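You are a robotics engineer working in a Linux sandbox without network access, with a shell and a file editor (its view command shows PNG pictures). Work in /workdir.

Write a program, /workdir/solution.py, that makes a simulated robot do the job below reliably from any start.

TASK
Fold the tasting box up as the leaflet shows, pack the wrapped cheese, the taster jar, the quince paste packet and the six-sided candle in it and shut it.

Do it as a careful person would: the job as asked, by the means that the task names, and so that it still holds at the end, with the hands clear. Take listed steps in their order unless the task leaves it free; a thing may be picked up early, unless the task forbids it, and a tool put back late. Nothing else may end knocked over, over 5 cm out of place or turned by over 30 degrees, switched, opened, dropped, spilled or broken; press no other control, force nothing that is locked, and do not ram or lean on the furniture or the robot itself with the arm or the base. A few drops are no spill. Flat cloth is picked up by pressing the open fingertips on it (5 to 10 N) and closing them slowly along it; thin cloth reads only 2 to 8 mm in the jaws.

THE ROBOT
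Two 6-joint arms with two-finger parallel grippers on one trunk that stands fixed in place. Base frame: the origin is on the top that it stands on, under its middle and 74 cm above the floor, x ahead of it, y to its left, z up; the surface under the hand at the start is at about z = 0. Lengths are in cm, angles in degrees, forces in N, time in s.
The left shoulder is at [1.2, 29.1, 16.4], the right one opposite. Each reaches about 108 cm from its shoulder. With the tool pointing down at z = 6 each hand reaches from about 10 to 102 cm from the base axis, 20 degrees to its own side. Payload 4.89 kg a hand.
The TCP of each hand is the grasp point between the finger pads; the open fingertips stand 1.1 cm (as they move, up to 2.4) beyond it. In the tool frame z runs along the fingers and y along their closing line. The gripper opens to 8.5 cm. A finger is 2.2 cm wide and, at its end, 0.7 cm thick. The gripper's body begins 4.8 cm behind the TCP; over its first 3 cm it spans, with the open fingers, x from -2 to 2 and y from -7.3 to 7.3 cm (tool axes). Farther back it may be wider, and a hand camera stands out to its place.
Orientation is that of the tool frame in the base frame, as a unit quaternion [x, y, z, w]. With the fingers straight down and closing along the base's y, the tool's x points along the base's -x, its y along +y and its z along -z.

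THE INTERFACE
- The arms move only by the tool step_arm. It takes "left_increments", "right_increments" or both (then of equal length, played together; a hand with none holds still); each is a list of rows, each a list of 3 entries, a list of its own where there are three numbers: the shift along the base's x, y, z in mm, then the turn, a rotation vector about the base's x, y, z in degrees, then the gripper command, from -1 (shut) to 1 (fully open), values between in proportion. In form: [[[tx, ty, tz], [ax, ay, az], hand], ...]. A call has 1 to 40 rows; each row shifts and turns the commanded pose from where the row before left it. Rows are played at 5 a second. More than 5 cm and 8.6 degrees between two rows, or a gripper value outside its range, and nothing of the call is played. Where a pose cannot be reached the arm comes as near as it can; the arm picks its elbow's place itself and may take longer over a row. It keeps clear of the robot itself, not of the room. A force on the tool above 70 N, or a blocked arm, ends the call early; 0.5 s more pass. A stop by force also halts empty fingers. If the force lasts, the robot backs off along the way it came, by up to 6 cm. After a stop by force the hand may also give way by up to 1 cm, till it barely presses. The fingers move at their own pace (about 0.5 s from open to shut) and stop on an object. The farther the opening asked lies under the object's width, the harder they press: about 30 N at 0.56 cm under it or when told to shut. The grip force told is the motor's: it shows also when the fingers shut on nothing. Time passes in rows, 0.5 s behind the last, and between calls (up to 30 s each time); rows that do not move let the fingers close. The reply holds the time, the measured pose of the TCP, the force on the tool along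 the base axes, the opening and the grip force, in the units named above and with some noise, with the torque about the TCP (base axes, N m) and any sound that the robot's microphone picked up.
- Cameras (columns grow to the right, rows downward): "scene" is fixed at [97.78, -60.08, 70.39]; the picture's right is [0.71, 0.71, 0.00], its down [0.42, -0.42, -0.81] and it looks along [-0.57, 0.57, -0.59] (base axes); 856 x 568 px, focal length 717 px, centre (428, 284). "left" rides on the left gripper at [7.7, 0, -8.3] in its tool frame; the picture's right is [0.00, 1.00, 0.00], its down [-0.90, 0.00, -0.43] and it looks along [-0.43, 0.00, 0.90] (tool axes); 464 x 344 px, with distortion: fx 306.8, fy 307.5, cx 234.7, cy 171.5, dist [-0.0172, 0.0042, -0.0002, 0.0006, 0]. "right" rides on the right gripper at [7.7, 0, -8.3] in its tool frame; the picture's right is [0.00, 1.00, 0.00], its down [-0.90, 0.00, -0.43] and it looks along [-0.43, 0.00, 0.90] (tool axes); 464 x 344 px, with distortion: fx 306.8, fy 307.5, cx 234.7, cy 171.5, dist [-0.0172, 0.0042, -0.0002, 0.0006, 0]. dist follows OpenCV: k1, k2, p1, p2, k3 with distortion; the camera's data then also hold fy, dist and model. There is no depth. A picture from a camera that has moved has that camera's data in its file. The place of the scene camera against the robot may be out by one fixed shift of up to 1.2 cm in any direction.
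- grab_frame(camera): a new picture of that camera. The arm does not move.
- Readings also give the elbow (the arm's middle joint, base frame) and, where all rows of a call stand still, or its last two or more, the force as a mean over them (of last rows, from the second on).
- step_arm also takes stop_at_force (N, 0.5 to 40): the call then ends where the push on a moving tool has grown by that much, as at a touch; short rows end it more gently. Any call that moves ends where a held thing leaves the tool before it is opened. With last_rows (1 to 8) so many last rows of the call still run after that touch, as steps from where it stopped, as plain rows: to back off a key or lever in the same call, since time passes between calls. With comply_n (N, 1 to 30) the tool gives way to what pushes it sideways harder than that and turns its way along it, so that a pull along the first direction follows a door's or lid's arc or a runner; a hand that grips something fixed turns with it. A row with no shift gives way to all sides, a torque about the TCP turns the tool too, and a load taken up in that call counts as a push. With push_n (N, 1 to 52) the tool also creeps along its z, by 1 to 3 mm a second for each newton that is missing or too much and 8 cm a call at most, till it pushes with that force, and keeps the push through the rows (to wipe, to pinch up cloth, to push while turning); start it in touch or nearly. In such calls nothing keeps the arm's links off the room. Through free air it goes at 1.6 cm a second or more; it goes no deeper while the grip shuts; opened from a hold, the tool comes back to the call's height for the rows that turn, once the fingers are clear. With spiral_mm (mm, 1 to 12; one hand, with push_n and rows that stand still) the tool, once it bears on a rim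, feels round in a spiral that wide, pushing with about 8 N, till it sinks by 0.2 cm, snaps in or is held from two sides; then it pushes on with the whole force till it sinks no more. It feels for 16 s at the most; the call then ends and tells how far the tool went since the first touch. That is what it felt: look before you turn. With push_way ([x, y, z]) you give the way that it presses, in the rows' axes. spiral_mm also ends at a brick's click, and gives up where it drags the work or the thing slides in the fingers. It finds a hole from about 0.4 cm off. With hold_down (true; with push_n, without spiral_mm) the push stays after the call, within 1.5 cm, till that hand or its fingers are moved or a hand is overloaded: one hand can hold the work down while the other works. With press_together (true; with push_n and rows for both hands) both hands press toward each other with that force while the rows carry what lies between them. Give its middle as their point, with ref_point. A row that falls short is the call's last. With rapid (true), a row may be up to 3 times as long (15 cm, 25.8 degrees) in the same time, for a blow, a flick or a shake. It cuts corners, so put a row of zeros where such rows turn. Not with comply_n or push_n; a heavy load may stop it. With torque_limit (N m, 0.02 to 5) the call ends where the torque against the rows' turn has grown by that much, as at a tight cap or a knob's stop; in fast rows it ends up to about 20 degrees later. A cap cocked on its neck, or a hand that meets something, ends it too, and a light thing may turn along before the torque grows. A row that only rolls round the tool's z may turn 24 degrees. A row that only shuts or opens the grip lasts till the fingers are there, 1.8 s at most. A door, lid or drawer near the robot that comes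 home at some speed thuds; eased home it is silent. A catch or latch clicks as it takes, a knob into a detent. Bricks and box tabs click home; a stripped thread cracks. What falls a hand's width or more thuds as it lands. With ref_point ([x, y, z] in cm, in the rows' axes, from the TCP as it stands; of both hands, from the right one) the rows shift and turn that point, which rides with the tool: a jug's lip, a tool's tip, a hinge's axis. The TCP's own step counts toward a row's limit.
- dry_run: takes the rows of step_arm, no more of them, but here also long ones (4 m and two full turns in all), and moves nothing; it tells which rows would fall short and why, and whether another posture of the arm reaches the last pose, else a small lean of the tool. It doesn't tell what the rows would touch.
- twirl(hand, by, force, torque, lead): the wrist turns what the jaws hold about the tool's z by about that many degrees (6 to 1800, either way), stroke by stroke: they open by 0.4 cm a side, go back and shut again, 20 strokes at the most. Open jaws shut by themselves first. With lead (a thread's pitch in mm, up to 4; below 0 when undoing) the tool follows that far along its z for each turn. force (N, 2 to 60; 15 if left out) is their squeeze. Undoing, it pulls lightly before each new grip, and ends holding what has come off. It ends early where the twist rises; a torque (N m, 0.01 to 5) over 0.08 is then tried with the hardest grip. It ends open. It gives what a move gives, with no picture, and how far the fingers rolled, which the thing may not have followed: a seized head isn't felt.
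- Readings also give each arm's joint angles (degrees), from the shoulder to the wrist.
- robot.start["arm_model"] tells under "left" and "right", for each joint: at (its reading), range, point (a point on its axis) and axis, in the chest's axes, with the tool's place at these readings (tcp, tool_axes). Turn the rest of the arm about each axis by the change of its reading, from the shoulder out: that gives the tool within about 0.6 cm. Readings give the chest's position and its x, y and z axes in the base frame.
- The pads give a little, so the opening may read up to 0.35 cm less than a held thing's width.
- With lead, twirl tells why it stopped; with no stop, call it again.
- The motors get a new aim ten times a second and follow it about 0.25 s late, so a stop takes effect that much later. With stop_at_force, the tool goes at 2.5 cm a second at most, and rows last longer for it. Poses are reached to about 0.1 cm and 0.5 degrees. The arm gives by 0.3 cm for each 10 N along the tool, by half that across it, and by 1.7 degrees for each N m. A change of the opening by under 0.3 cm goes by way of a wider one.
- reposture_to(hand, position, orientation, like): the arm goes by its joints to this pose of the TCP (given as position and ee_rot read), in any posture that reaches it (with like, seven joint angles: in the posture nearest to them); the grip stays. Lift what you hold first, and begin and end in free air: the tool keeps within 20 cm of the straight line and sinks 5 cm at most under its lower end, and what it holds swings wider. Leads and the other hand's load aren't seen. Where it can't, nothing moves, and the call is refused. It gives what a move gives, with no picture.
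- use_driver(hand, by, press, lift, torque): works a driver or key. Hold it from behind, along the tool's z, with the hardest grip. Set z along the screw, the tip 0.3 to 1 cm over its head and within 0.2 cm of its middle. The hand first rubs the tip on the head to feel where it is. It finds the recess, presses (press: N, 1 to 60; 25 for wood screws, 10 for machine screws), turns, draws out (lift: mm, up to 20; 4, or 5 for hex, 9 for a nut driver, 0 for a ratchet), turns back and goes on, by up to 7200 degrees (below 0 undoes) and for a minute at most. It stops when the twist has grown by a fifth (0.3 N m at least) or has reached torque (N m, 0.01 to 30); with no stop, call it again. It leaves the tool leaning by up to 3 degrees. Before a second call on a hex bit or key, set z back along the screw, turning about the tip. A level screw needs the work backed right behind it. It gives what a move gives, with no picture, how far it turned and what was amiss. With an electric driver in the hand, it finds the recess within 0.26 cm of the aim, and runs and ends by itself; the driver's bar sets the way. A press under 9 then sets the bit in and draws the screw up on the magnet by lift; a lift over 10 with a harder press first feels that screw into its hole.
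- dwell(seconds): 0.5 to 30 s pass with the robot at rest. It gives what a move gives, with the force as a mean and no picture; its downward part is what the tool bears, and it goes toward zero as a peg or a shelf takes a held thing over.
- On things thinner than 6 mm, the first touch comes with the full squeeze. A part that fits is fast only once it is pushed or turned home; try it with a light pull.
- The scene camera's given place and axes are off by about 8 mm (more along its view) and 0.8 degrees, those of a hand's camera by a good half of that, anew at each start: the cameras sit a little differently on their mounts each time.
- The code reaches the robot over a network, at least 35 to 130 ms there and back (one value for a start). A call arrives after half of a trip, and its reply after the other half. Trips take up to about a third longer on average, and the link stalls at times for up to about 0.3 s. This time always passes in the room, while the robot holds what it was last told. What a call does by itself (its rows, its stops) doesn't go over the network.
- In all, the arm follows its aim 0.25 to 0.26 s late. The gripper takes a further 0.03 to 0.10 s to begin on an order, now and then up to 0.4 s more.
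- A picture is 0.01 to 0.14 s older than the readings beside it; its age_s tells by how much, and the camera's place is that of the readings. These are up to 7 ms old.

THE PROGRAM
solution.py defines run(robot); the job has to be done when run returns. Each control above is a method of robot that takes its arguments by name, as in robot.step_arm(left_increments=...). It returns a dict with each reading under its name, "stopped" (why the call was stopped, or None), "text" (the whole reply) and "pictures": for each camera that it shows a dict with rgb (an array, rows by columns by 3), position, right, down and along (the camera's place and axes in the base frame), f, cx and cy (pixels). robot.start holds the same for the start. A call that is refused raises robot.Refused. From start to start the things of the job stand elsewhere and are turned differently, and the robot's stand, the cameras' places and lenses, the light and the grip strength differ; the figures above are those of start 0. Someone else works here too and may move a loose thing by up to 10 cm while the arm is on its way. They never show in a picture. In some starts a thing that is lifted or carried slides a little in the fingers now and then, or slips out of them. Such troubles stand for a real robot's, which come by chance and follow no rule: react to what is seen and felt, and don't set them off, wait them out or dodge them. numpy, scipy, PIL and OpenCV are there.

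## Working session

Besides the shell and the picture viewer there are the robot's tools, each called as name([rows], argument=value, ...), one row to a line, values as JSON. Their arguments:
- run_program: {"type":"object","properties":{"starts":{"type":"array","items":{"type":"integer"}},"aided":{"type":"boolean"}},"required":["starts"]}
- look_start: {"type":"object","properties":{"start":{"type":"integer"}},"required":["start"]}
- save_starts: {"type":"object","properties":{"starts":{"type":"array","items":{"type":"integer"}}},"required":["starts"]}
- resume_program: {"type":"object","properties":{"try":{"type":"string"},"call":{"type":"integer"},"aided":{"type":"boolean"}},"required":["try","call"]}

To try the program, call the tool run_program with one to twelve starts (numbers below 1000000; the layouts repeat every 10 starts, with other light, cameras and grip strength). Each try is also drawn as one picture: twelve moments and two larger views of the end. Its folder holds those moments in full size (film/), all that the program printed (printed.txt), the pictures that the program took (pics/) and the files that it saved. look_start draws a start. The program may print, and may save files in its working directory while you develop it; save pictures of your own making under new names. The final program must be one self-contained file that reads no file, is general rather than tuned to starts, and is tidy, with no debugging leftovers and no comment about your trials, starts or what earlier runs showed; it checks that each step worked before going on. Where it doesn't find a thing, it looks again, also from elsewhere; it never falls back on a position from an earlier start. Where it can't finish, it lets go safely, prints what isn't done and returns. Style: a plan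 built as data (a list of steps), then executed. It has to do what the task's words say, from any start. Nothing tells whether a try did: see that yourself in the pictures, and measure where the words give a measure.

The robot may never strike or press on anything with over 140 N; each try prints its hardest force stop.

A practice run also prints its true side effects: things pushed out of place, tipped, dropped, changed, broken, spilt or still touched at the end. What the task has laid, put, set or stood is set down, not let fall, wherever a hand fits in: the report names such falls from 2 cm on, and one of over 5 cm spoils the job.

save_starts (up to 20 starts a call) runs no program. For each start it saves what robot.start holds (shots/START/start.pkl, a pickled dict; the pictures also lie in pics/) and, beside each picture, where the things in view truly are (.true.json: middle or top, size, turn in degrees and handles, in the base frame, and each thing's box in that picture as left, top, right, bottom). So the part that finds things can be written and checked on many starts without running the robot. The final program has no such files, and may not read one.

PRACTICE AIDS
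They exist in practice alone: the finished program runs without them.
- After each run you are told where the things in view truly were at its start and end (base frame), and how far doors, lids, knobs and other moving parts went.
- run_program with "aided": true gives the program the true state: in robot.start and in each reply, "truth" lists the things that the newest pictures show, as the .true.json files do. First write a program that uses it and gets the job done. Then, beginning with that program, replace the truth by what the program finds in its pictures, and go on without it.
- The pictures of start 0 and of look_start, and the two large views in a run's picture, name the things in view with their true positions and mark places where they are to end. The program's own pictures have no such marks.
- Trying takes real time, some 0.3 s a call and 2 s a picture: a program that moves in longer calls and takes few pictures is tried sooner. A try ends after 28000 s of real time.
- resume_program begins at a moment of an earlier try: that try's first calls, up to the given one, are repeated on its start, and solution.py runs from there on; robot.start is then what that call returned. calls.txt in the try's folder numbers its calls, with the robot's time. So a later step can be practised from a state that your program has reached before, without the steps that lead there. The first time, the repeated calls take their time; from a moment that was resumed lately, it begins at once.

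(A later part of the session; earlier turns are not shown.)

```bash
cd /workdir && sed -n 360,620p src/f_steps.py; cat dev/wrap.py
```

```text
        hand, how, seat = choice.hand, choice.how, choice.helps[0][0]
        job.go(hand, choice.ways[0][0], *(self.at(t, *how) for t in steps(0, 8, .2)), still=8)
        job.go(hand, *(self.at(t, *how) for t in steps(8, 4, .25)), moved(self.at(4, *how), 4 * Y + 2 * UP))
        job.go(other(hand), moved(seat, -2 * Y), moved(seat, 6 * UP - 2 * Y))


class Shut(Step):
    """One open hand brings back wall and lid home as a corner; the other tucks the flap in behind the front wall."""
    name = 'shut the box'
    leaves = {'back wall': 90, 'lid': 91, 'flap': 88, 'right back ear': 90, 'left back ear': 90}
    passes, accepts = [{'back wall': 90, 'lid': 45}], {'back wall': (80, 110), 'lid': (82, 115)}
    MEET = [(-11.5, 12.5), (-9.8, 10.5), (-8.3, 9.5), (-7.4, 9.3)]                      # the tucking fingertips' y, z
    TUCK = [(72, -7.6, 8.3), (76, -7.9, 7.3), (79, -8.2, 6.8), (81, -8.4, 6.6)]         # the lid's angle and y, z

    def __init__(self, needs):
        self.needs = needs

    @staticmethod
    def corner(lid, camera, swing, back=-.1):
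        """One fingertip on the upright back wall and the other on the lid."""
        leans = np.arange(0, 80, .1)
        lean = leans[np.abs((OPEN * sind(leans) - 1.8) * sind(lid) - (OPEN * cosd(leans) - .25) * cosd(lid)).argmin()]
        along = -UP * cosd(lean) - Y * sind(lean)
        tip = np.array([0, 9.9 + back - OPEN / 2 * cosd(lean), 3.8 + OPEN / 2 * sind(lean)])
        return tip_pose(tip - FINGER / 2 * sind(abs(swing)) * along, along * cosd(swing) + X * sind(swing),
                        camera * (X * cosd(swing) - along * sind(swing)), OPEN)

    def behind(self, *how):
        return moved(self.corner(40, *how, 15), w=0.)

    def variants(self):
        spots = [(-16, 13)] * 3 + [self.MEET[-1], self.TUCK[-1][1:]]
        tucks = [[leaning((0, y, z), 55, *how) for y, z in spots] for how in product((270, 240, 300), (90, 270))]
        for swing, camera in product((0, -30, 30), (1, -1)):
            way = [self.behind(camera, swing), self.corner(40, camera, swing, 12)]
            way += [self.corner(lid, camera, swing) for lid in (40, 68, 81)]
            yield Variant((camera, swing), [Part(way, leaving_room(tucks, way, least=0), presses=False)])

    def start(self, job, choice):
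        job.go(other(choice.hand), choice.helps[0][0])

    def work(self, job, choice):
        hand, second, how, waiting = choice.hand, other(choice.hand), choice.how, choice.helps[0][0]

        def tuck(y, z):
            return placed(job.room.place, moved(waiting, (y + 16) * Y + (z - 13) * UP))

        job.go(hand, self.behind(*how))
        job.go(hand, self.corner(40, *how, 12), speed=1)
        job.go(hand, *(self.corner(lid, *how) for lid in (40, 50, 60, 68)), speed=1, still=2)
        job.arms.go(second, *(tuck(y, z) for y, z in self.MEET), speed=.7, still=2)
        for lid, y, z in self.TUCK:
            both = {hand: [placed(job.room.place, self.corner(lid, *how))], second: [tuck(y, z)]}
            job.arms.play(both, speed=.4, still=2)
        job.arms.go(second, tuck(-12, 8.4), tuck(-16, 13))
        for lid in (85, 88, 91, 93):
            job.go(hand, self.corner(lid, *how), speed=.4, still=3)
            if job.force(hand)[2] > 8 and lid < 91:
                way_back = self.corner(60, *how), self.corner(40, *how), self.corner(40, *how, 12), self.behind(*how)
                job.go(hand, *way_back, speed=1.5)
                raise Trouble('the flap or a wing did not go in')
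        job.go(hand, moved(self.corner(93, *how), 2 * Y + 6 * UP), speed=1)


BEND_LID = BendLid()
PLAN = [
    *(Fold(f'{SIDE_NAME[side]} side', at=(side * SIDE_X, 0), length=5.36, top=163, dwell=3, rest=91,
           holds=[(-x * side, y, CARD) for x in (4, 2) for y in (-3.5, 3.5)]) for side in (RIGHT, LEFT)),
    *(TuckEar(side, FRONT, top=154, rest=84) for side in (RIGHT, LEFT)),
    Raise('front wall', r=9.5, edge=8.69, load=9, top=87, upright={'front wall': 87}, rest=40, hold=(0, 3, CARD)),
    RollFront(),
    *(TuckEar(side, BACK, top=170, rest=93) for side in (RIGHT, LEFT)),
    Raise('back wall', r=19, edge=13.25, load=7, top=97, upright={'back wall': 88, 'lid': 13}, rest=4,
          hold=(0, -1, CARD)),
    *(Fold(f'{SIDE_NAME[side]} wing', at=(side * WING_X, 25), length=4.55, top=167, dwell=1, rest=90,
           holds=[(-x * side, y, CARD) for x in (3.5, 1.5) for y in (21, 28)]) for side in (RIGHT, LEFT)),
    Fold('flap', at=(0, FLAP_Y), length=4.44, top=107, dwell=0, rest=56, holds=[(0, 21, CARD)]),
    Pack('cheese', RIGHT, FRONT),
    Pack('jar', RIGHT, BACK),
    Pack('quince paste', LEFT, BACK),
    Pack('candle', LEFT, FRONT),
    BEND_LID,
    Shut(needs=BEND_LID),
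]


# ================================================================ DEV WRAPPER
import pickle, time, traceback, inspect
np.set_printoptions(precision=2, suppress=True, linewidth=200)
TN = {'cheese': 'wrapped cheese', 'jar': 'taster jar', 'quince paste': 'quince paste packet', 'candle': 'six-sided candle'}
PN = {n: 'tasting box ' + n.replace('wing', 'lid wing').replace('flap', 'lid flap') for n in PANELS if n != 'base'}
AB = {n: ''.join(w[0] for w in n.split()) if ' ' in n else n for n in PANELS}
def fl(v, d=1): return '(' + ','.join(f'{x:.{d}f}' for x in v) + ')'
class Spy:
    def __init__(s, robot, n=0):
        s.r, s.start, s.Refused, s.n, s.grabs, s.T, s.job, s.old = robot, robot.start, robot.Refused, n, 0, {}, None, {}
        s.f = open('log.txt', 'w'); s.clock = robot.start.get('clock', 0); s.eat(robot.start)
    def log(s, *a): say(*a, file=s.f, flush=True)
    def eat(s, r):
        s.clock = r.get('clock', s.clock)
        for o in r.get('truth') or []: s.T[o['name']] = dict(o, n=s.n)
    def angles(s, age=1e9): return {n: s.T[t]['now'] for n, t in PN.items() if t in s.T and 'now' in s.T[t] and s.n - s.T[t]['n'] <= age}
    def place(s):
        b = s.T.get('tasting box')
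        if not b: return None
        A, B = [(0, 0)], [b['centre'][:2]]
        for n, at in (('front wall', (0, FRONT_Y)), ('back wall', (0, BACK_Y)), ('right side', (SIDE_X, 0)), ('left side', (-SIDE_X, 0))):
            if PN[n] in s.T and s.T[PN[n]]['n'] == b['n'] and 'pivot' in s.T[PN[n]]: A.append(at); B.append(s.T[PN[n]]['pivot'][:2])
        if len(A) < 3: return np.array([*b['centre'][:2], b['yaw']])
        A, B = np.array(A) @ [1, 1j], np.array(B) @ [1, 1j]; z = ((B - B.mean()) * np.conj(A - A.mean())).sum(); z /= abs(z); c = B.mean() - z * A.mean()
        return np.array([c.real, c.imag, np.degrees(np.angle(z))])
    def grab_frame(s, **k):
        r = s.r.grab_frame(**k); s.n += 1; s.grabs += 1; s.eat(r); return r
    def step_arm(s, **k):
        r = s.r.step_arm(**k); s.n += 1; s.eat(r); P = s.place(); P = np.zeros(3) if P is None else P
        who = [f'{f.function}' for f in inspect.stack(0)[1:8] if f.function not in ('play', 'go', 'shift', 'run', 'do', '<genexpr>')][:2]
        t = f'{s.n} {s.clock:.0f}s {"<".join(who)}'
        for h in HANDS:
            R = Rotation.from_quat(r[h + '_ee_rot']).as_matrix(); w = max(0, r[h + '_grip_width']); F = np.array(r[h + '_ft_force']) @ turn(P[2])
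            if h + '_increments' in k: t += f' {h[0].upper()}{len(k[h + "_increments"])} tip{fl(take(P, np.array(r[h + "_position"]) + tip_length(w) * R[:, 2]), 2)} w{w:.2f} F{fl(F, 0)}'
            elif np.abs(F).max() > 3: t += f' {h[0]}F{fl(F, 0)}'
        now = {n: round(a) for n, a in s.angles().items()}; now['at'] = fl(P); now['tilt'] = s.T.get('tasting box', {}).get('tilt')
        for n, tn in {**TN, 'leaflet': 'leaflet'}.items():
            if tn in s.T: now[n] = fl([*s.T[tn]['centre'], s.T[tn]['yaw']]) + (f'tilt{s.T[tn]["tilt"]}' if s.T[tn].get('tilt') else '')
        t += ' | ' + ' '.join(f'{AB.get(n, n)}={a}' for n, a in now.items() if s.old.get(n, 0) != a); s.old = now
        s.log(t, ('STOP ' + r['stopped'][:110]) if r['stopped'] else '', ' '.join(re.findall(r'heard: (.*)', r['text']) + re.findall(r'row \d+: [^;]*; short by [^;)]*', r['text'])))
        return r
class Dev(Job):
    records = []
    def look(s, *cameras):
        first = s.robot.grabs; views = Job.look(s, *cameras)
        for i, v in enumerate(views): v.tag = (first + i, v.camera, {h: tuple(s.arms.pose(h)) for h in HANDS})
        return views
    def state(s): 
        r = s.room
        return dict(n=s.robot.n, table=r.table, fence=r.fence, leaflet=r.leaflet, place=r.place, angles=dict(r.angles), things=dict(r.things), packed=dict(r.packed), leaflet_home=r.leaflet_home, locked=dict(r.locked), fixes=dict(s.fixes))
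    def record(s, kind, views, **k):
        s.records.append(dict(kind=kind, views=[v.tag for v in views], state=s.state(), T=dict(s.robot.T), true=(s.robot.place(), s.robot.angles()), **k))
        pickle.dump(s.records, open('records.pkl', 'wb'))
    def measure(s, views, unsure):
        s.record('measure', views, unsure=list(unsure)); t = time.process_time(); ok = Job.measure(s, views, unsure); S, r = s.robot, s.room
        P, A = S.place(), S.angles(3)
        if P is None: S.log('   SEE', ok, fl(r.place, 2), {AB[n]: round(a) for n, a in r.angles.items()}); return ok
        e = r.place - P; e[2] = wrap(e[2]); bad = {n: r.angles[n] - A[n] for n in r.angles if n in A and abs(r.angles[n] - A[n]) > 4}
        S.log(f'   SEE#{len(s.records) - 1}', ok, 'err', fl(e, 2), ' '.join(f'{AB[n]}:{r.angles[n]:.0f}/{A[n]:.0f}' for n in bad), f'base {r.angles.get("base", 0):.0f} cpu {time.process_time() - t:.1f}')
        if HELP and (not ok or np.abs(e * [1, 1, .3]).max() > .35 or any(abs(b) > 20 and n in unsure for n, b in bad.items())):
            S.log('   HELPED'); r.place = r.place - e; r.angles.update({n: A[n] for n in [*r.angles, *unsure] if n in A}); return True
        return ok
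    def find_thing(s, name, views, near=None):
        s.record('thing', views, name=name, near=near); ok = Job.find_thing(s, name, views, near); o = s.robot.T.get(TN[name])
        if o:
            P = np.array([*o['centre'][:2], o['yaw'] + 90 * (name == 'quince paste')]); p = THINGS[name].period; e = s.room.things.get(name, P + 99) - P; e[2] = (e[2] + p / 2) % p - p / 2
            s.robot.log(f'   THING#{len(s.records) - 1}', name, ok, 'err', fl(e, 2))
            if HELP and np.abs(e * [1, 1, .04 * (p > 15)]).max() > .5: s.robot.log('   HELPED'); s.room.things[name] = P; return True
        return ok
    def find_leaflet(s, views):
        s.record('leaflet', views); ok = Job.find_leaflet(s, views); L = s.room.leaflet
        s.robot.log('   LEAFLET', ok, L is not None and fl(L)); return ok
    def arrange(s, coming):
        s.tries += 1
        if s.tries > 4: raise KeyboardInterrupt
        t = time.process_time(); c = Job.arrange(s, coming); s.robot.log(f'   CHOICE {c.hand} {c.how} {c.score:.1f} cpu {time.process_time() - t:.0f}'); return c
    def retreat(s):
        s.robot.log('   RETREAT'); s.troubles = getattr(s, 'troubles', 0) + 1
        if s.troubles > TROUBLES: raise KeyboardInterrupt
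        Job.retreat(s)
    def do(s, coming):
        i = len(PLAN) - len(coming); s.robot.log(f'== {i} {coming[0].name} at call {s.robot.n}'); s.record('step', [], i=i)
        if i >= UPTO: raise KeyboardInterrupt
        s.tries = 0; return Job.do(s, coming)
    def survey(s):
        if not STATE: return Job.survey(s)
        for k, v in STATE.items():
            if k in vars(s.room): setattr(s.room, k, v)
        s.fixes.update(STATE['fixes']); s.room.set_leaflet(s.room.leaflet)
        if FIRST > 5: s.room.locked = dict(RollFront.leaves); s.room.angles.update(RollFront.leaves)
PlainJob, plain_run, say, SPIES = Job, run, print, []
def print(*a): say(*a); SPIES[0].log('   PRINT', *a)
def run(robot):
    S = Spy(robot, STATE['n'] if STATE else 0); angles = {}; SPIES.append(S)
    for step in PLAN: step.prepare(angles); angles = step.after
    job, coming = Dev(S), PLAN[FIRST:]
    try:
        job.survey()
        while coming and job.do(coming): del coming[0]
        if job.room.leaflet_home is not None and not coming: job.move_leaflet(job.room.leaflet_home)
    except KeyboardInterrupt: pass
    except Exception: S.log(traceback.format_exc()); print('EXC')
    S.log('LEFT', len(coming)); print('left', len(coming), 'clock', S.clock)
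```

```bash
cd /workdir && cat runs/058_start109/pics/007_left.json; ls runs/058_start109/pics/*.png | wc -l; python3 - <<'E'
import glob
from PIL import Image
fs=sorted(glob.glob('runs/058_start109/pics/*.png'))
fs=[f for f in fs if 'scene' not in f][2:18]
im=Image.new('RGB',(4*400,4*297))
for i,f in enumerate(fs): im.paste(Image.open(f).resize((400,297)),(i%4*400,i//4*297))
im.save('v/a.png')
E
cat dev/rec.py; ls dev
```

```text
{"position": [33.99, 19.39, 53.38], "right": [-1.0, -0.0014, -0.0008], "down": [-0.0017, 0.9036, 0.4286], "along": [0.0002, 0.4286, -0.9036], "f": 306.8, "cx": 234.7, "cy": 171.5, "fy": 307.5, "dist": [-0.0172, 0.0042, -0.0002, 0.0006, 0], "model": "radial", "age_s": 0.052}28
"""Replays recorded looks: rec.py RUN idx... draws the fit (red) and the truth (green) into v/a.png."""
import sys,pickle,glob,time,os,json
os.environ['OMP_NUM_THREADS']=os.environ['OPENBLAS_NUM_THREADS']='1'
exec(compile(''.join(open(f).read() for f in sorted(glob.glob('/workdir/src/*.py'))),'/tmp/all.py','exec'))
np.set_printoptions(precision=2,suppress=True,linewidth=200)
TN = {'cheese': 'wrapped cheese', 'jar': 'taster jar', 'quince paste': 'quince paste packet', 'candle': 'six-sided candle'}
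class R: pass
import functools
@functools.cache
def records(run): return pickle.load(open(f'/workdir/runs/{run}/records.pkl','rb'))
def replay(run,rec):
    files=[f for f in sorted(glob.glob(f'/workdir/runs/{run}/pics/*.png'),key=lambda f:int(os.path.basename(f).split('_')[0])) if not os.path.basename(f).startswith('000_')]
    files=files[-1-max(v[0] for r in records(run) for v in r['views']):]
    r=R(); r.start=pickle.load(open('/workdir/shots/0/start.pkl','rb')); j=Job(r); j.fixes.update(rec['state']['fixes'])
    for k,v in rec['state'].items():
        if k in vars(j.room): setattr(j.room,k,v.copy() if hasattr(v,'copy') else v)
    V=[]; j.room.locked=dict.fromkeys(j.room.locked,90)
    for i,cam,poses in rec['views']:
        f=files[i]; assert cam in f,(f,cam); p=json.load(open(f[:-3]+'json')); p['rgb']=cv2.imread(f)[...,::-1]
        V.append(View(cam,p,{h:Pose(*v) for h,v in poses.items()},j.fixes))
    return j,V
def draw(v,models,size=(464,344)):
    I=v.rgb[...,::-1].astype('u1').copy(); c=None
    for place,angles,col in models:
        F=panel_frames(place,angles)
        for n,p in PANELS.items():
            P=np.column_stack([p.outline,np.full(len(p.outline),.15)])@F[n][0].T+F[n][1]; px,ok=v.project(P)
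            if ok.any(): cv2.polylines(I,[(px*16).astype('i4')],True,col,1,cv2.LINE_AA,4)
        c=v.project(put(place,[[0,3,0]]))[0][0]
    if I.shape[1]>size[0]:
        x,y=(np.clip(c-np.array(size)/2,0,np.array(I.shape[1::-1])-size)).astype(int) if c is not None else (0,0); I=I[y:y+size[1],x:x+size[0]]
    return I
def sheet(L,n=3):
    L=L+[L[0]*0]*(-len(L)%n); cv2.imwrite('/workdir/v/a.png',np.vstack([np.hstack(L[i:i+n]) for i in range(0,len(L),n)]))
if __name__=='__main__':
    run=sys.argv[1]; recs=records(run); L=[]
    for i in map(int,sys.argv[2:]):
        rec=recs[i]; j,V=replay(run,rec); P,A=rec['true']
        if rec['kind']=='measure': print(i,j.measure(V,rec['unsure']),j.room.place-P,{n:(round(a),round(A.get(n,999))) for n,a in j.room.angles.items()})
        L+=[draw(v,[(P,A,(0,255,0))]*('T' in os.environ)+[(j.room.place,j.room.angles,(0,0,255))]*('N' not in os.environ)) for v in V]
    sheet(L)
ang.py
bias.py
brief.py
d1.py
e1.py
e10.py
e11.py
e12.py
e13.py
e14.py
e15.py
e16.py
e17.py
e18.py
e19.py
e2.py
e20.py
e21.py
e22.py
e23.py
e24.py
e25.py
e26.py
e27.py
e28.py
e3.py
e30.py
e31.py
e32.py
e33.py
e34.py
e35.py
e36.py
e4.py
e5.py
e6.py
e7.py
e8.py
e9.py
ed.py
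err.py
feas.py
feas2.py
feas3.py
geo.py
hv.py
k1.py
k2.py
k3.py
kin.py
lay.py
layouts.pkl
lf.py
lf2.py
lg.sh
mk.py
mock0.py
mock1.py
mocks.sh
mont.py
mos.py
ms.py
ops.py
ov.py
rec.py
rect.py
s1.py
spk.py
t1.py
t2.py
t3.py
t4.py
t5.py
t6.py
t7.py
t8.py
t9.py
top.py
vt.py
why.py
wrap.py
xlib.py
```

View /workdir/v/a.png

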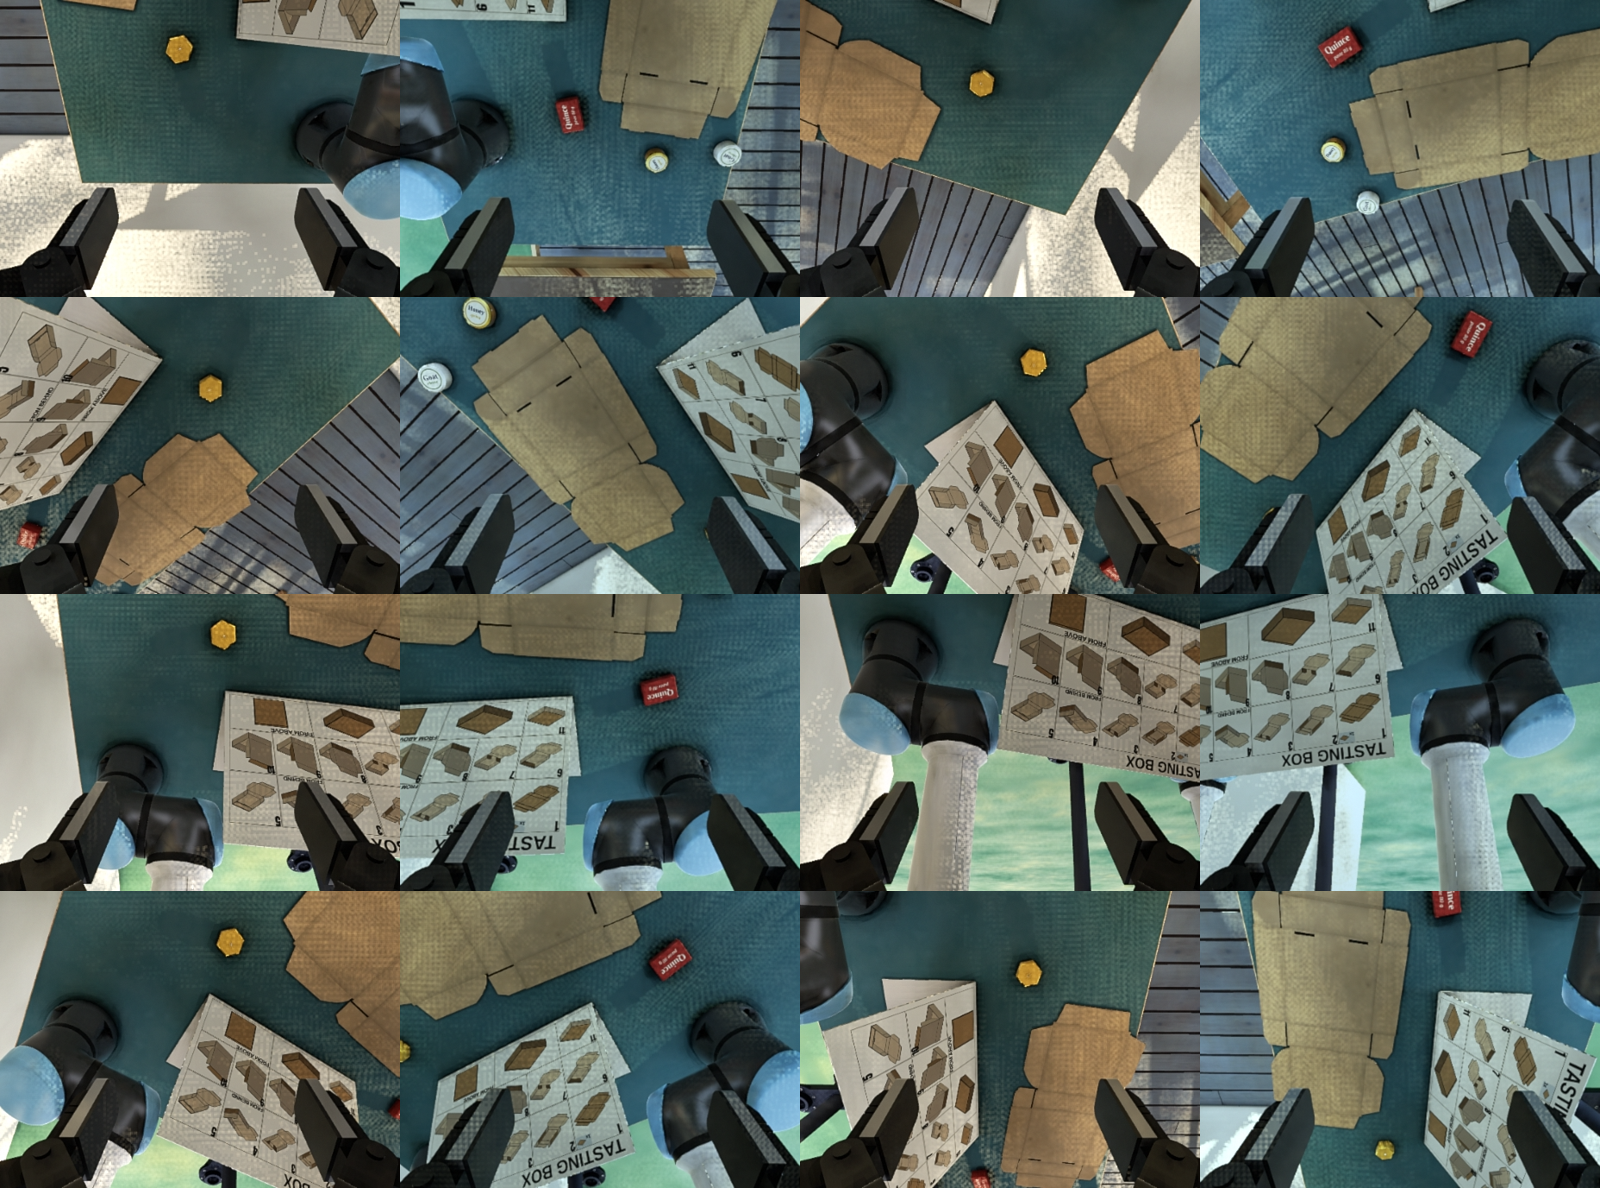

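```bash
cd /workdir && cat src/b_motion.py; sed -n 1,135p src/f_steps.py
```

```text
# ---------------------------------------------------------------- moving the arms

class Trouble(Exception):
    """A step did not go as planned."""


class OutOfReach(Trouble):
    """The controller did not let an arm go all the way."""


class NoWay(Trouble):
    """No way through free air was found for an arm."""


class Arms:
    """Plays lists of poses and keeps track of what the arms were told and what they feel."""

    def __init__(self, robot):
        self.robot = robot
        self.last = robot.start
        self.heard = []
        self.aim = {hand: self.pose(hand) for hand in HANDS}

    def pose(self, hand):
        R = Rotation.from_quat(self.last[hand + '_ee_rot']).as_matrix()
        return Pose(np.array(self.last[hand + '_position']), R, min(OPEN, self.width(hand)))

    def width(self, hand):
        return max(0., self.last[hand + '_grip_width'])

    def force(self, hand):
        return np.array(self.last[hand + '_ft_force'])

    def settle(self, hand):
        """Takes the measured pose as the commanded one; true in free air and after a stop."""
        self.aim[hand] = moved(self.pose(hand), w=self.aim[hand].w)

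    def rows(self, hand, way, speed):
        """The rows along a way, each with the pose that it ends at."""
        rows, a = [], self.aim[hand]
        for b in way:
            shift = b.p - a.p
            spin = Rotation.from_matrix(b.R @ a.R.T).as_rotvec(degrees=True)
            n = max(1, int(np.ceil(max(np.linalg.norm(shift) / speed, np.linalg.norm(spin) / 8))))
            row = [list(shift * 10 / n), list(spin / n), float(np.clip(2 * b.w / OPEN - 1, -1, 1))]
            rows += [(row, b)] * n
            a = b
        return rows

    def break_off(self, rows, last):
        """Takes the measured poses as the commanded ones, with the openings of the last row that was played."""
        for hand, some in rows.items():
            self.aim[hand] = moved(self.pose(hand), w=some[last][1].w)

    def play(self, ways, speed=3., still=1, **options):
        """Moves along {hand: poses}; tells whether a touch that was asked for ended the move."""
        rows = {hand: self.rows(hand, way, speed) for hand, way in ways.items()}
        count = max(map(len, rows.values())) + still
        for some in rows.values():
            some += [([[0, 0, 0], [0, 0, 0], some[-1][0][2]], some[-1][1])] * (count - len(some))
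        for first in range(0, count, 40):
            part = {hand + '_increments': [row for row, _ in some[first:first + 40]] for hand, some in rows.items()}
            self.last = self.robot.step_arm(**part, **options)
            self.heard += re.findall(r'\w+', ' '.join(re.findall(r'heard: (.*)', self.last['text'])))
            stop = self.last['stopped']
            short = re.search(r'row \d+: ([^;]*); short by ([\d.]+) cm and ([\d.]+) degrees', self.last['text'])
            if short and not stop and max(float(short[2]), float(short[3]) / 6) > .45:
                self.break_off(rows, min(count, first + 40) - 1)
                raise OutOfReach(short[1])
            if not stop:
                continue
            row = re.search(r'row (\d+)', stop)
            done = min(count, first + (int(row.group(1)) if row else 1)) - 1
            self.break_off(rows, done)
            if 'as much as was asked' in stop:
                return True
            if 'left the tool' not in stop:
                raise Trouble(stop)
            rest = {hand: list({id(pose): pose for _, pose in some[done:]}.values()) for hand, some in rows.items()}
            return self.play(rest, speed, still, **options)
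        self.aim.update({hand: way[-1] for hand, way in ways.items()})
        return False

    def go(self, hand, *way, **options):
        return self.play({hand: list(way)}, **options)

    def shift(self, hand, by, w=None, **options):
        return self.go(hand, moved(self.aim[hand], by, w), **options)

    def touch(self, hand, by, force=3):
        return self.shift(hand, by, speed=.2, still=0, stop_at_force=force)

    def press(self, hand, direction, force, **options):
        self.shift(hand, 0, still=5, push_n=force, push_way=list(direction), **options)

    def back_off(self, hand, by, w=None):
        """Leaves a contact, in which the commanded pose may have crept."""
        self.shift(hand, by, w, still=2)
        self.settle(hand)


# ---------------------------------------------------------------- the steps, in the box's frame

CREEP = .09                 # cm a row, for fingertips that are on the table


class Crease:
    """Hand poses at a crease: u runs outward from it, z up and s along it."""

    def __init__(self, at, out, along=(0, 0)):
        self.at, self.out, self.along = (np.array([*v, 0.]) for v in (at, out, along))

    def pose(self, u, z, s, lean, inner, camera, w):
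        across = self.out * cosd(lean) - UP * sind(lean)
        return tip_pose(self.at + u * self.out + z * UP + s * self.along + inner * across,
                        -UP * cosd(lean) - self.out * sind(lean), camera, w)

    def edgewise(self, u, z, lean, camera):
        """Shut fingers with the tip of their narrow inner side at u, z."""
        return self.pose(u, z, 0, lean, FINGER / 2, camera * self.out, 0.)

    def astride(self, u, z, w, lean=0., s=0.):
        """Fingers that open across the crease, with the tip of the inner pad at u, z, s."""
        return self.pose(u, z, s, lean, w / 2, self.along, w)


def shape(poses):
    return np.array([hand_balls(pose.p, pose.R[:, 0], pose.R[:, 2], pose.w) for pose in poses])


def sparing(ways, states):
    """Those ways on which all of a hand but its fingertips keeps clear of the table and of the box in some states."""
    B = np.array([shape(way) for way in ways])
    slabs = [slab for angles in states for slab in box_slabs(NOWHERE, angles)]
    clear = np.minimum(slab_gap(B, slabs), B[..., 2]) - RADII[HAND]
    return list(compress(ways, clear[..., ~FINGERS[HAND]].min((1, 2)) > .3))


def leaving_room(helps, way, states=(), least=1.5):
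    """Those ways of a second hand that also keep clear of the first hand's way."""
    helps, first = sparing(helps, states), shape(way)
    return [some for some in helps if gap(shape(some)[:, None], RADII[HAND], first, RADII[HAND]).min() > least]


def helpers(tips, way, states, leans=(12, 30), least=1.5):
    """The ways in which a second hand can have its fingertips on one of some points."""
    hows = product(leans, tips, range(0, 360, 45), range(0, 360, 90))
    return leaving_room([[leaning(tip, lean, *how)] for lean, tip, *how in hows], way, states, least)


class Step:
    """A piece of work on the box, as a rule by one hand while the other holds the box down."""
    leaves = {}             # the angles that it leaves panels at
    passes = ()             # other angles on the way there
    accepts = {}            # the ranges that those must then lie in
    needs = None            # an earlier step that a failed try of this one may undo
    rests = [(x, y, 0) for x in (-5, 5) for y in (-6, 9)]       # points that must lie on the table

    def prepare(self, before):
        """Works out what the step sweeps and in which ways it can be done, from the panels' angles before it."""
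        self.before, self.after = before, {**before, **self.leaves}
        self.states = [before, *({**before, **angles} for angles in self.passes), self.after]
        corners = [panel_corners(angles) for angles in self.states]
        moving = [name for name in PANELS if np.ptp([some[name] for some in corners], axis=0).max() > 1]
        self.sweep, self.footprint = Footprint(outlines(self.states, moving)), Footprint(outlines(self.states))
        self.tall = tall_ones(slab for angles in self.states for slab in box_slabs(NOWHERE, angles))
        self.options = list(self.variants())

    def do(self, job, choice):
        job.take_up(choice)
        self.start(job, choice)
        self.work(job, choice)
        job.room.angles = dict(self.after)
        job.let_go(choice.hand, other(choice.hand))

    def start(self, job, choice):
        job.hold_down(other(choice.hand), choice.helps[0][0])
        job.measure(job.look(*CAMERAS), ())

    def done(self, room):
        return room.within(self.accepts)


class Fold(Step):
    """Lifts a panel by its edge and folds it far over, so that it springs back to where it belongs.

    The panel has its crease `at` a place and is `length` long. It is taken to the angle `top`, followed up there
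    `dwell` times, and then comes to `rest`. The other hand presses on one of the points `holds`.
    """

    def __init__(self, panel, at, length, top, dwell, rest, holds):
        self.name, self.panel = f'fold up the {panel}', panel
        self.crease, self.length = Crease(at, PANELS[panel].out), length
        self.top, self.dwell, self.holds = top, dwell, holds
        self.leaves, self.passes, self.accepts = {panel: rest}, [{panel: top - 4}], {panel: (rest - 22, rest + 25)}
        if PANELS[panel].parent == 'lid':
            self.rests = [(x, y, 0) for x in (-5, 5) for y in (3, 29)]
        else:
            self.leaves.update({name: -40 for name in PANELS if PANELS[name].parent == panel})

    def behind(self, r, angle, camera):
        """The fingertips on the panel's outer face, r from the crease."""
        lean = np.interp(angle, [30, 60, 100, 150], [0, 12, 12, 0])
        off = np.interp(angle, [0, 70], [0, CARD / 2])
        u, z = r * cosd(angle) + off * sind(angle), r * sind(angle) + off * (1 - cosd(angle))
        return self.crease.edgewise(u, z, lean, camera)

    def variants(self):
        for camera in (1, -1):
            way = [self.crease.edgewise(self.length + 1.2, z, 0, camera) for z in (8, 0)]
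            way += [self.behind(self.length - 1.1, angle, camera) for angle in (60, self.top)]
            yield Variant(camera, [Part(way, helpers(self.holds, way, self.states, (12, 27, 42)))])

    def work(self, job, choice):
        hand, camera = choice.hand, choice.how
        L, inner = self.length, self.length - 1.1

        def beside(z):
            return self.crease.edgewise(L + .7, z, 0, camera)

        job.go(hand, beside(8), beside(.7))
        floor = job.feel_table(hand, beside(0))
        edge, r = self.crease.edgewise(L, floor, 0, camera), L - .4
        job.skim(hand, edge, -self.crease.out)
        if job.room.angles.get(self.panel, 0) < 20:
            r = L - job.bear_on(hand, edge, -self.crease.out, 14.5)
            job.go(hand, *(self.behind(r, angle, camera) for angle in steps(3, 27, 3)))
            job.go(hand, beside(r * sind(27)), beside(.8))
            job.skim(hand, edge, -self.crease.out)
            r += .1
        job.go(hand, self.crease.edgewise(r, floor, 0, camera), speed=CREEP, still=2)
        job.go(hand, *(self.behind(np.interp(angle, [30, 70], [r, inner]), angle, camera)
                       for angle in [*steps(3, 30, 3), *steps(34, self.top, 5)]), still=3)
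        aim = self.top
```

```bash
cd /workdir && awk '$2>1290 && $2<1470' runs/058_start108/calls.txt | awk '{printf "%s:%s:%s ", $1,$2,substr($4,1,1)}'; ls runs/058_start108/film; ls runs/058_start108/pics | grep png | sort -n | tail -90 | tr '\n' ' '
```

```text
658:1296.5:s 659:1297.8:s 660:1306.7:s 661:1314.4:s 662:1314.5:g 663:1314.5:g 664:1314.6:g 665:1315.9:s 666:1317.1:s 667:1318.4:s 668:1323.0:s 669:1327.1:s 670:1328.7:s 671:1330.2:s 672:1331.6:s 673:1332.8:s 674:1334.5:s 675:1335.9:s 676:1337.3:s 677:1338.0:s 678:1339.2:s 679:1340.7:s 680:1341.9:s 681:1343.5:s 682:1345.2:s 683:1346.4:s 684:1346.5:g 685:1346.5:g 686:1346.6:g 687:1351.6:s 688:1360.1:s 689:1361.5:s 690:1361.5:g 691:1366.6:s 692:1372.0:s 693:1372.0:g 694:1372.1:g 695:1372.2:g 696:1373.4:s 697:1375.0:s 698:1376.3:s 699:1380.9:s 700:1385.0:s 701:1386.6:s 702:1388.2:s 703:1389.5:s 704:1390.7:s 705:1392.4:s 706:1393.8:s 707:1395.2:s 708:1395.9:s 709:1397.0:s 710:1398.6:s 711:1399.8:s 712:1401.1:s 713:1402.9:s 714:1404.0:s 715:1404.1:g 716:1404.2:g 717:1404.2:g 718:1414.6:s 719:1420.7:s 720:1420.8:g 721:1420.8:g 722:1420.9:g 723:1422.7:s 724:1424.5:s 725:1426.4:s 726:1432.8:s 727:1435.4:s 728:1437.0:s 729:1438.5:s 730:1438.6:g 731:1438.6:g 732:1438.7:g 733:1441.0:s 734:1441.0:g 735:1441.1:g 736:1441.1:g 737:1442.8:s 738:1444.5:s 739:1445.3:s 740:1446.8:s 741:1448.4:s 742:1449.6:s 743:1450.9:s 744:1452.5:s 745:1454.0:s 746:1454.1:g 747:1454.2:g 748:1454.2:g 749:1462.2:s 750:1462.2:g 00_0s.png
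01_239s.png
02_641s.png
03_826s.png
04_960s.png
05_1166s.png
06_1372s.png
07_1441s.png
08_1503s.png
09_1550s.png
10_1654s.png
11_1690s.png
657_left.png 658_right.png 659_scene.png 662_left.png 663_right.png 664_scene.png 672_left.png 673_right.png 674_scene.png 677_left.png 678_right.png 679_scene.png 688_left.png 689_right.png 690_scene.png 695_left.png 696_right.png 697_scene.png 717_left.png 718_right.png 719_scene.png 723_left.png 726_left.png 727_right.png 728_scene.png 748_left.png 749_right.png 750_scene.png 753_left.png 754_right.png 755_scene.png 763_left.png 764_right.png 765_scene.png 767_left.png 768_right.png 769_scene.png 779_left.png 780_right.png 781_scene.png 783_left.png 786_left.png 787_right.png 788_scene.png 797_left.png 798_right.png 799_scene.png 801_left.png 802_right.png 803_scene.png 810_left.png 811_right.png 812_scene.png 814_left.png 816_left.png 817_right.png 818_scene.png 827_left.png 828_right.png 829_scene.png 832_left.png 833_right.png 834_scene.png 842_left.png 843_right.png 844_scene.png 847_left.png 849_left.png 850_right.png 851_scene.png 860_left.png 861_right.png 862_scene.png 864_left.png 865_right.png 866_scene.png 868_left.png 879_left.png 880_right.png 881_scene.png 883_left.png 885_left.png 886_right.png 887_scene.png 896_left.png 897_right.png 898_scene.png 901_left.png 902_right.png 903_scene.png 
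```

save_starts(starts=[200,201,202,203,204,205,206,207,208,209,210,211,212,213,214,215,216,217,218,219])

```text
shots/200: start.pkl, pics/000_scene.true.json, pics/000_right.true.json, pics/000_left.true.json
shots/201: start.pkl, pics/000_scene.true.json, pics/000_right.true.json, pics/000_left.true.json
shots/202: start.pkl, pics/000_scene.true.json, pics/000_right.true.json, pics/000_left.true.json
shots/203: start.pkl, pics/000_scene.true.json, pics/000_right.true.json, pics/000_left.true.json
shots/204: start.pkl, pics/000_scene.true.json, pics/000_right.true.json, pics/000_left.true.json
shots/205: start.pkl, pics/000_scene.true.json, pics/000_right.true.json, pics/000_left.true.json
shots/206: start.pkl, pics/000_scene.true.json, pics/000_right.true.json, pics/000_left.true.json
shots/207: start.pkl, pics/000_scene.true.json, pics/000_right.true.json, pics/000_left.true.json
shots/208: start.pkl, pics/000_scene.true.json, pics/000_right.true.json, pics/000_left.true.json
shots/209: start.pkl, pics/000_scene.true.json, pics/000_right.true.json, pics/000_left.true.json
shots/210: start.pkl, pics/000_scene.true.json, pics/000_right.true.json, pics/000_left.true.json
shots/211: start.pkl, pics/000_scene.true.json, pics/000_right.true.json, pics/000_left.true.json
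shots/212: start.pkl, pics/000_scene.true.json, pics/000_right.true.json, pics/000_left.true.json
shots/213: start.pkl, pics/000_scene.true.json, pics/000_right.true.json, pics/000_left.true.json
shots/214: start.pkl, pics/000_scene.true.json, pics/000_right.true.json, pics/000_left.true.json
shots/215: start.pkl, pics/000_scene.true.json, pics/000_right.true.json, pics/000_left.true.json
shots/216: start.pkl, pics/000_scene.true.json, pics/000_right.true.json, pics/000_left.true.json
shots/217: start.pkl, pics/000_scene.true.json, pics/000_right.true.json, pics/000_left.true.json
shots/218: start.pkl, pics/000_scene.true.json, pics/000_right.true.json, pics/000_left.true.json
shots/219: start.pkl, pics/000_scene.true.json, pics/000_right.true.json, pics/000_left.true.json
```

```bash
cd /workdir && python3 - <<'E'
import glob
from PIL import Image, ImageDraw
n=[677,678,679,688,689,690,695,696,697,717,718,719,723,726,727,728,748,749,750,753]
im=Image.new('RGB',(5*380,4*282))
for i,k in enumerate(n):
    f=glob.glob(f'runs/058_start108/pics/{k}_*.png')[0]; I=Image.open(f).convert('RGB')
    if 'scene' in f: I=I.crop((250,50,714,394))
    I=I.resize((380,282)); ImageDraw.Draw(I).text((4,4),f.split('/')[-1],fill=(255,255,0)); im.paste(I,(i%5*380,i//5*282))
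im.save('v/a.png')
E
```

```text
(no output)
```

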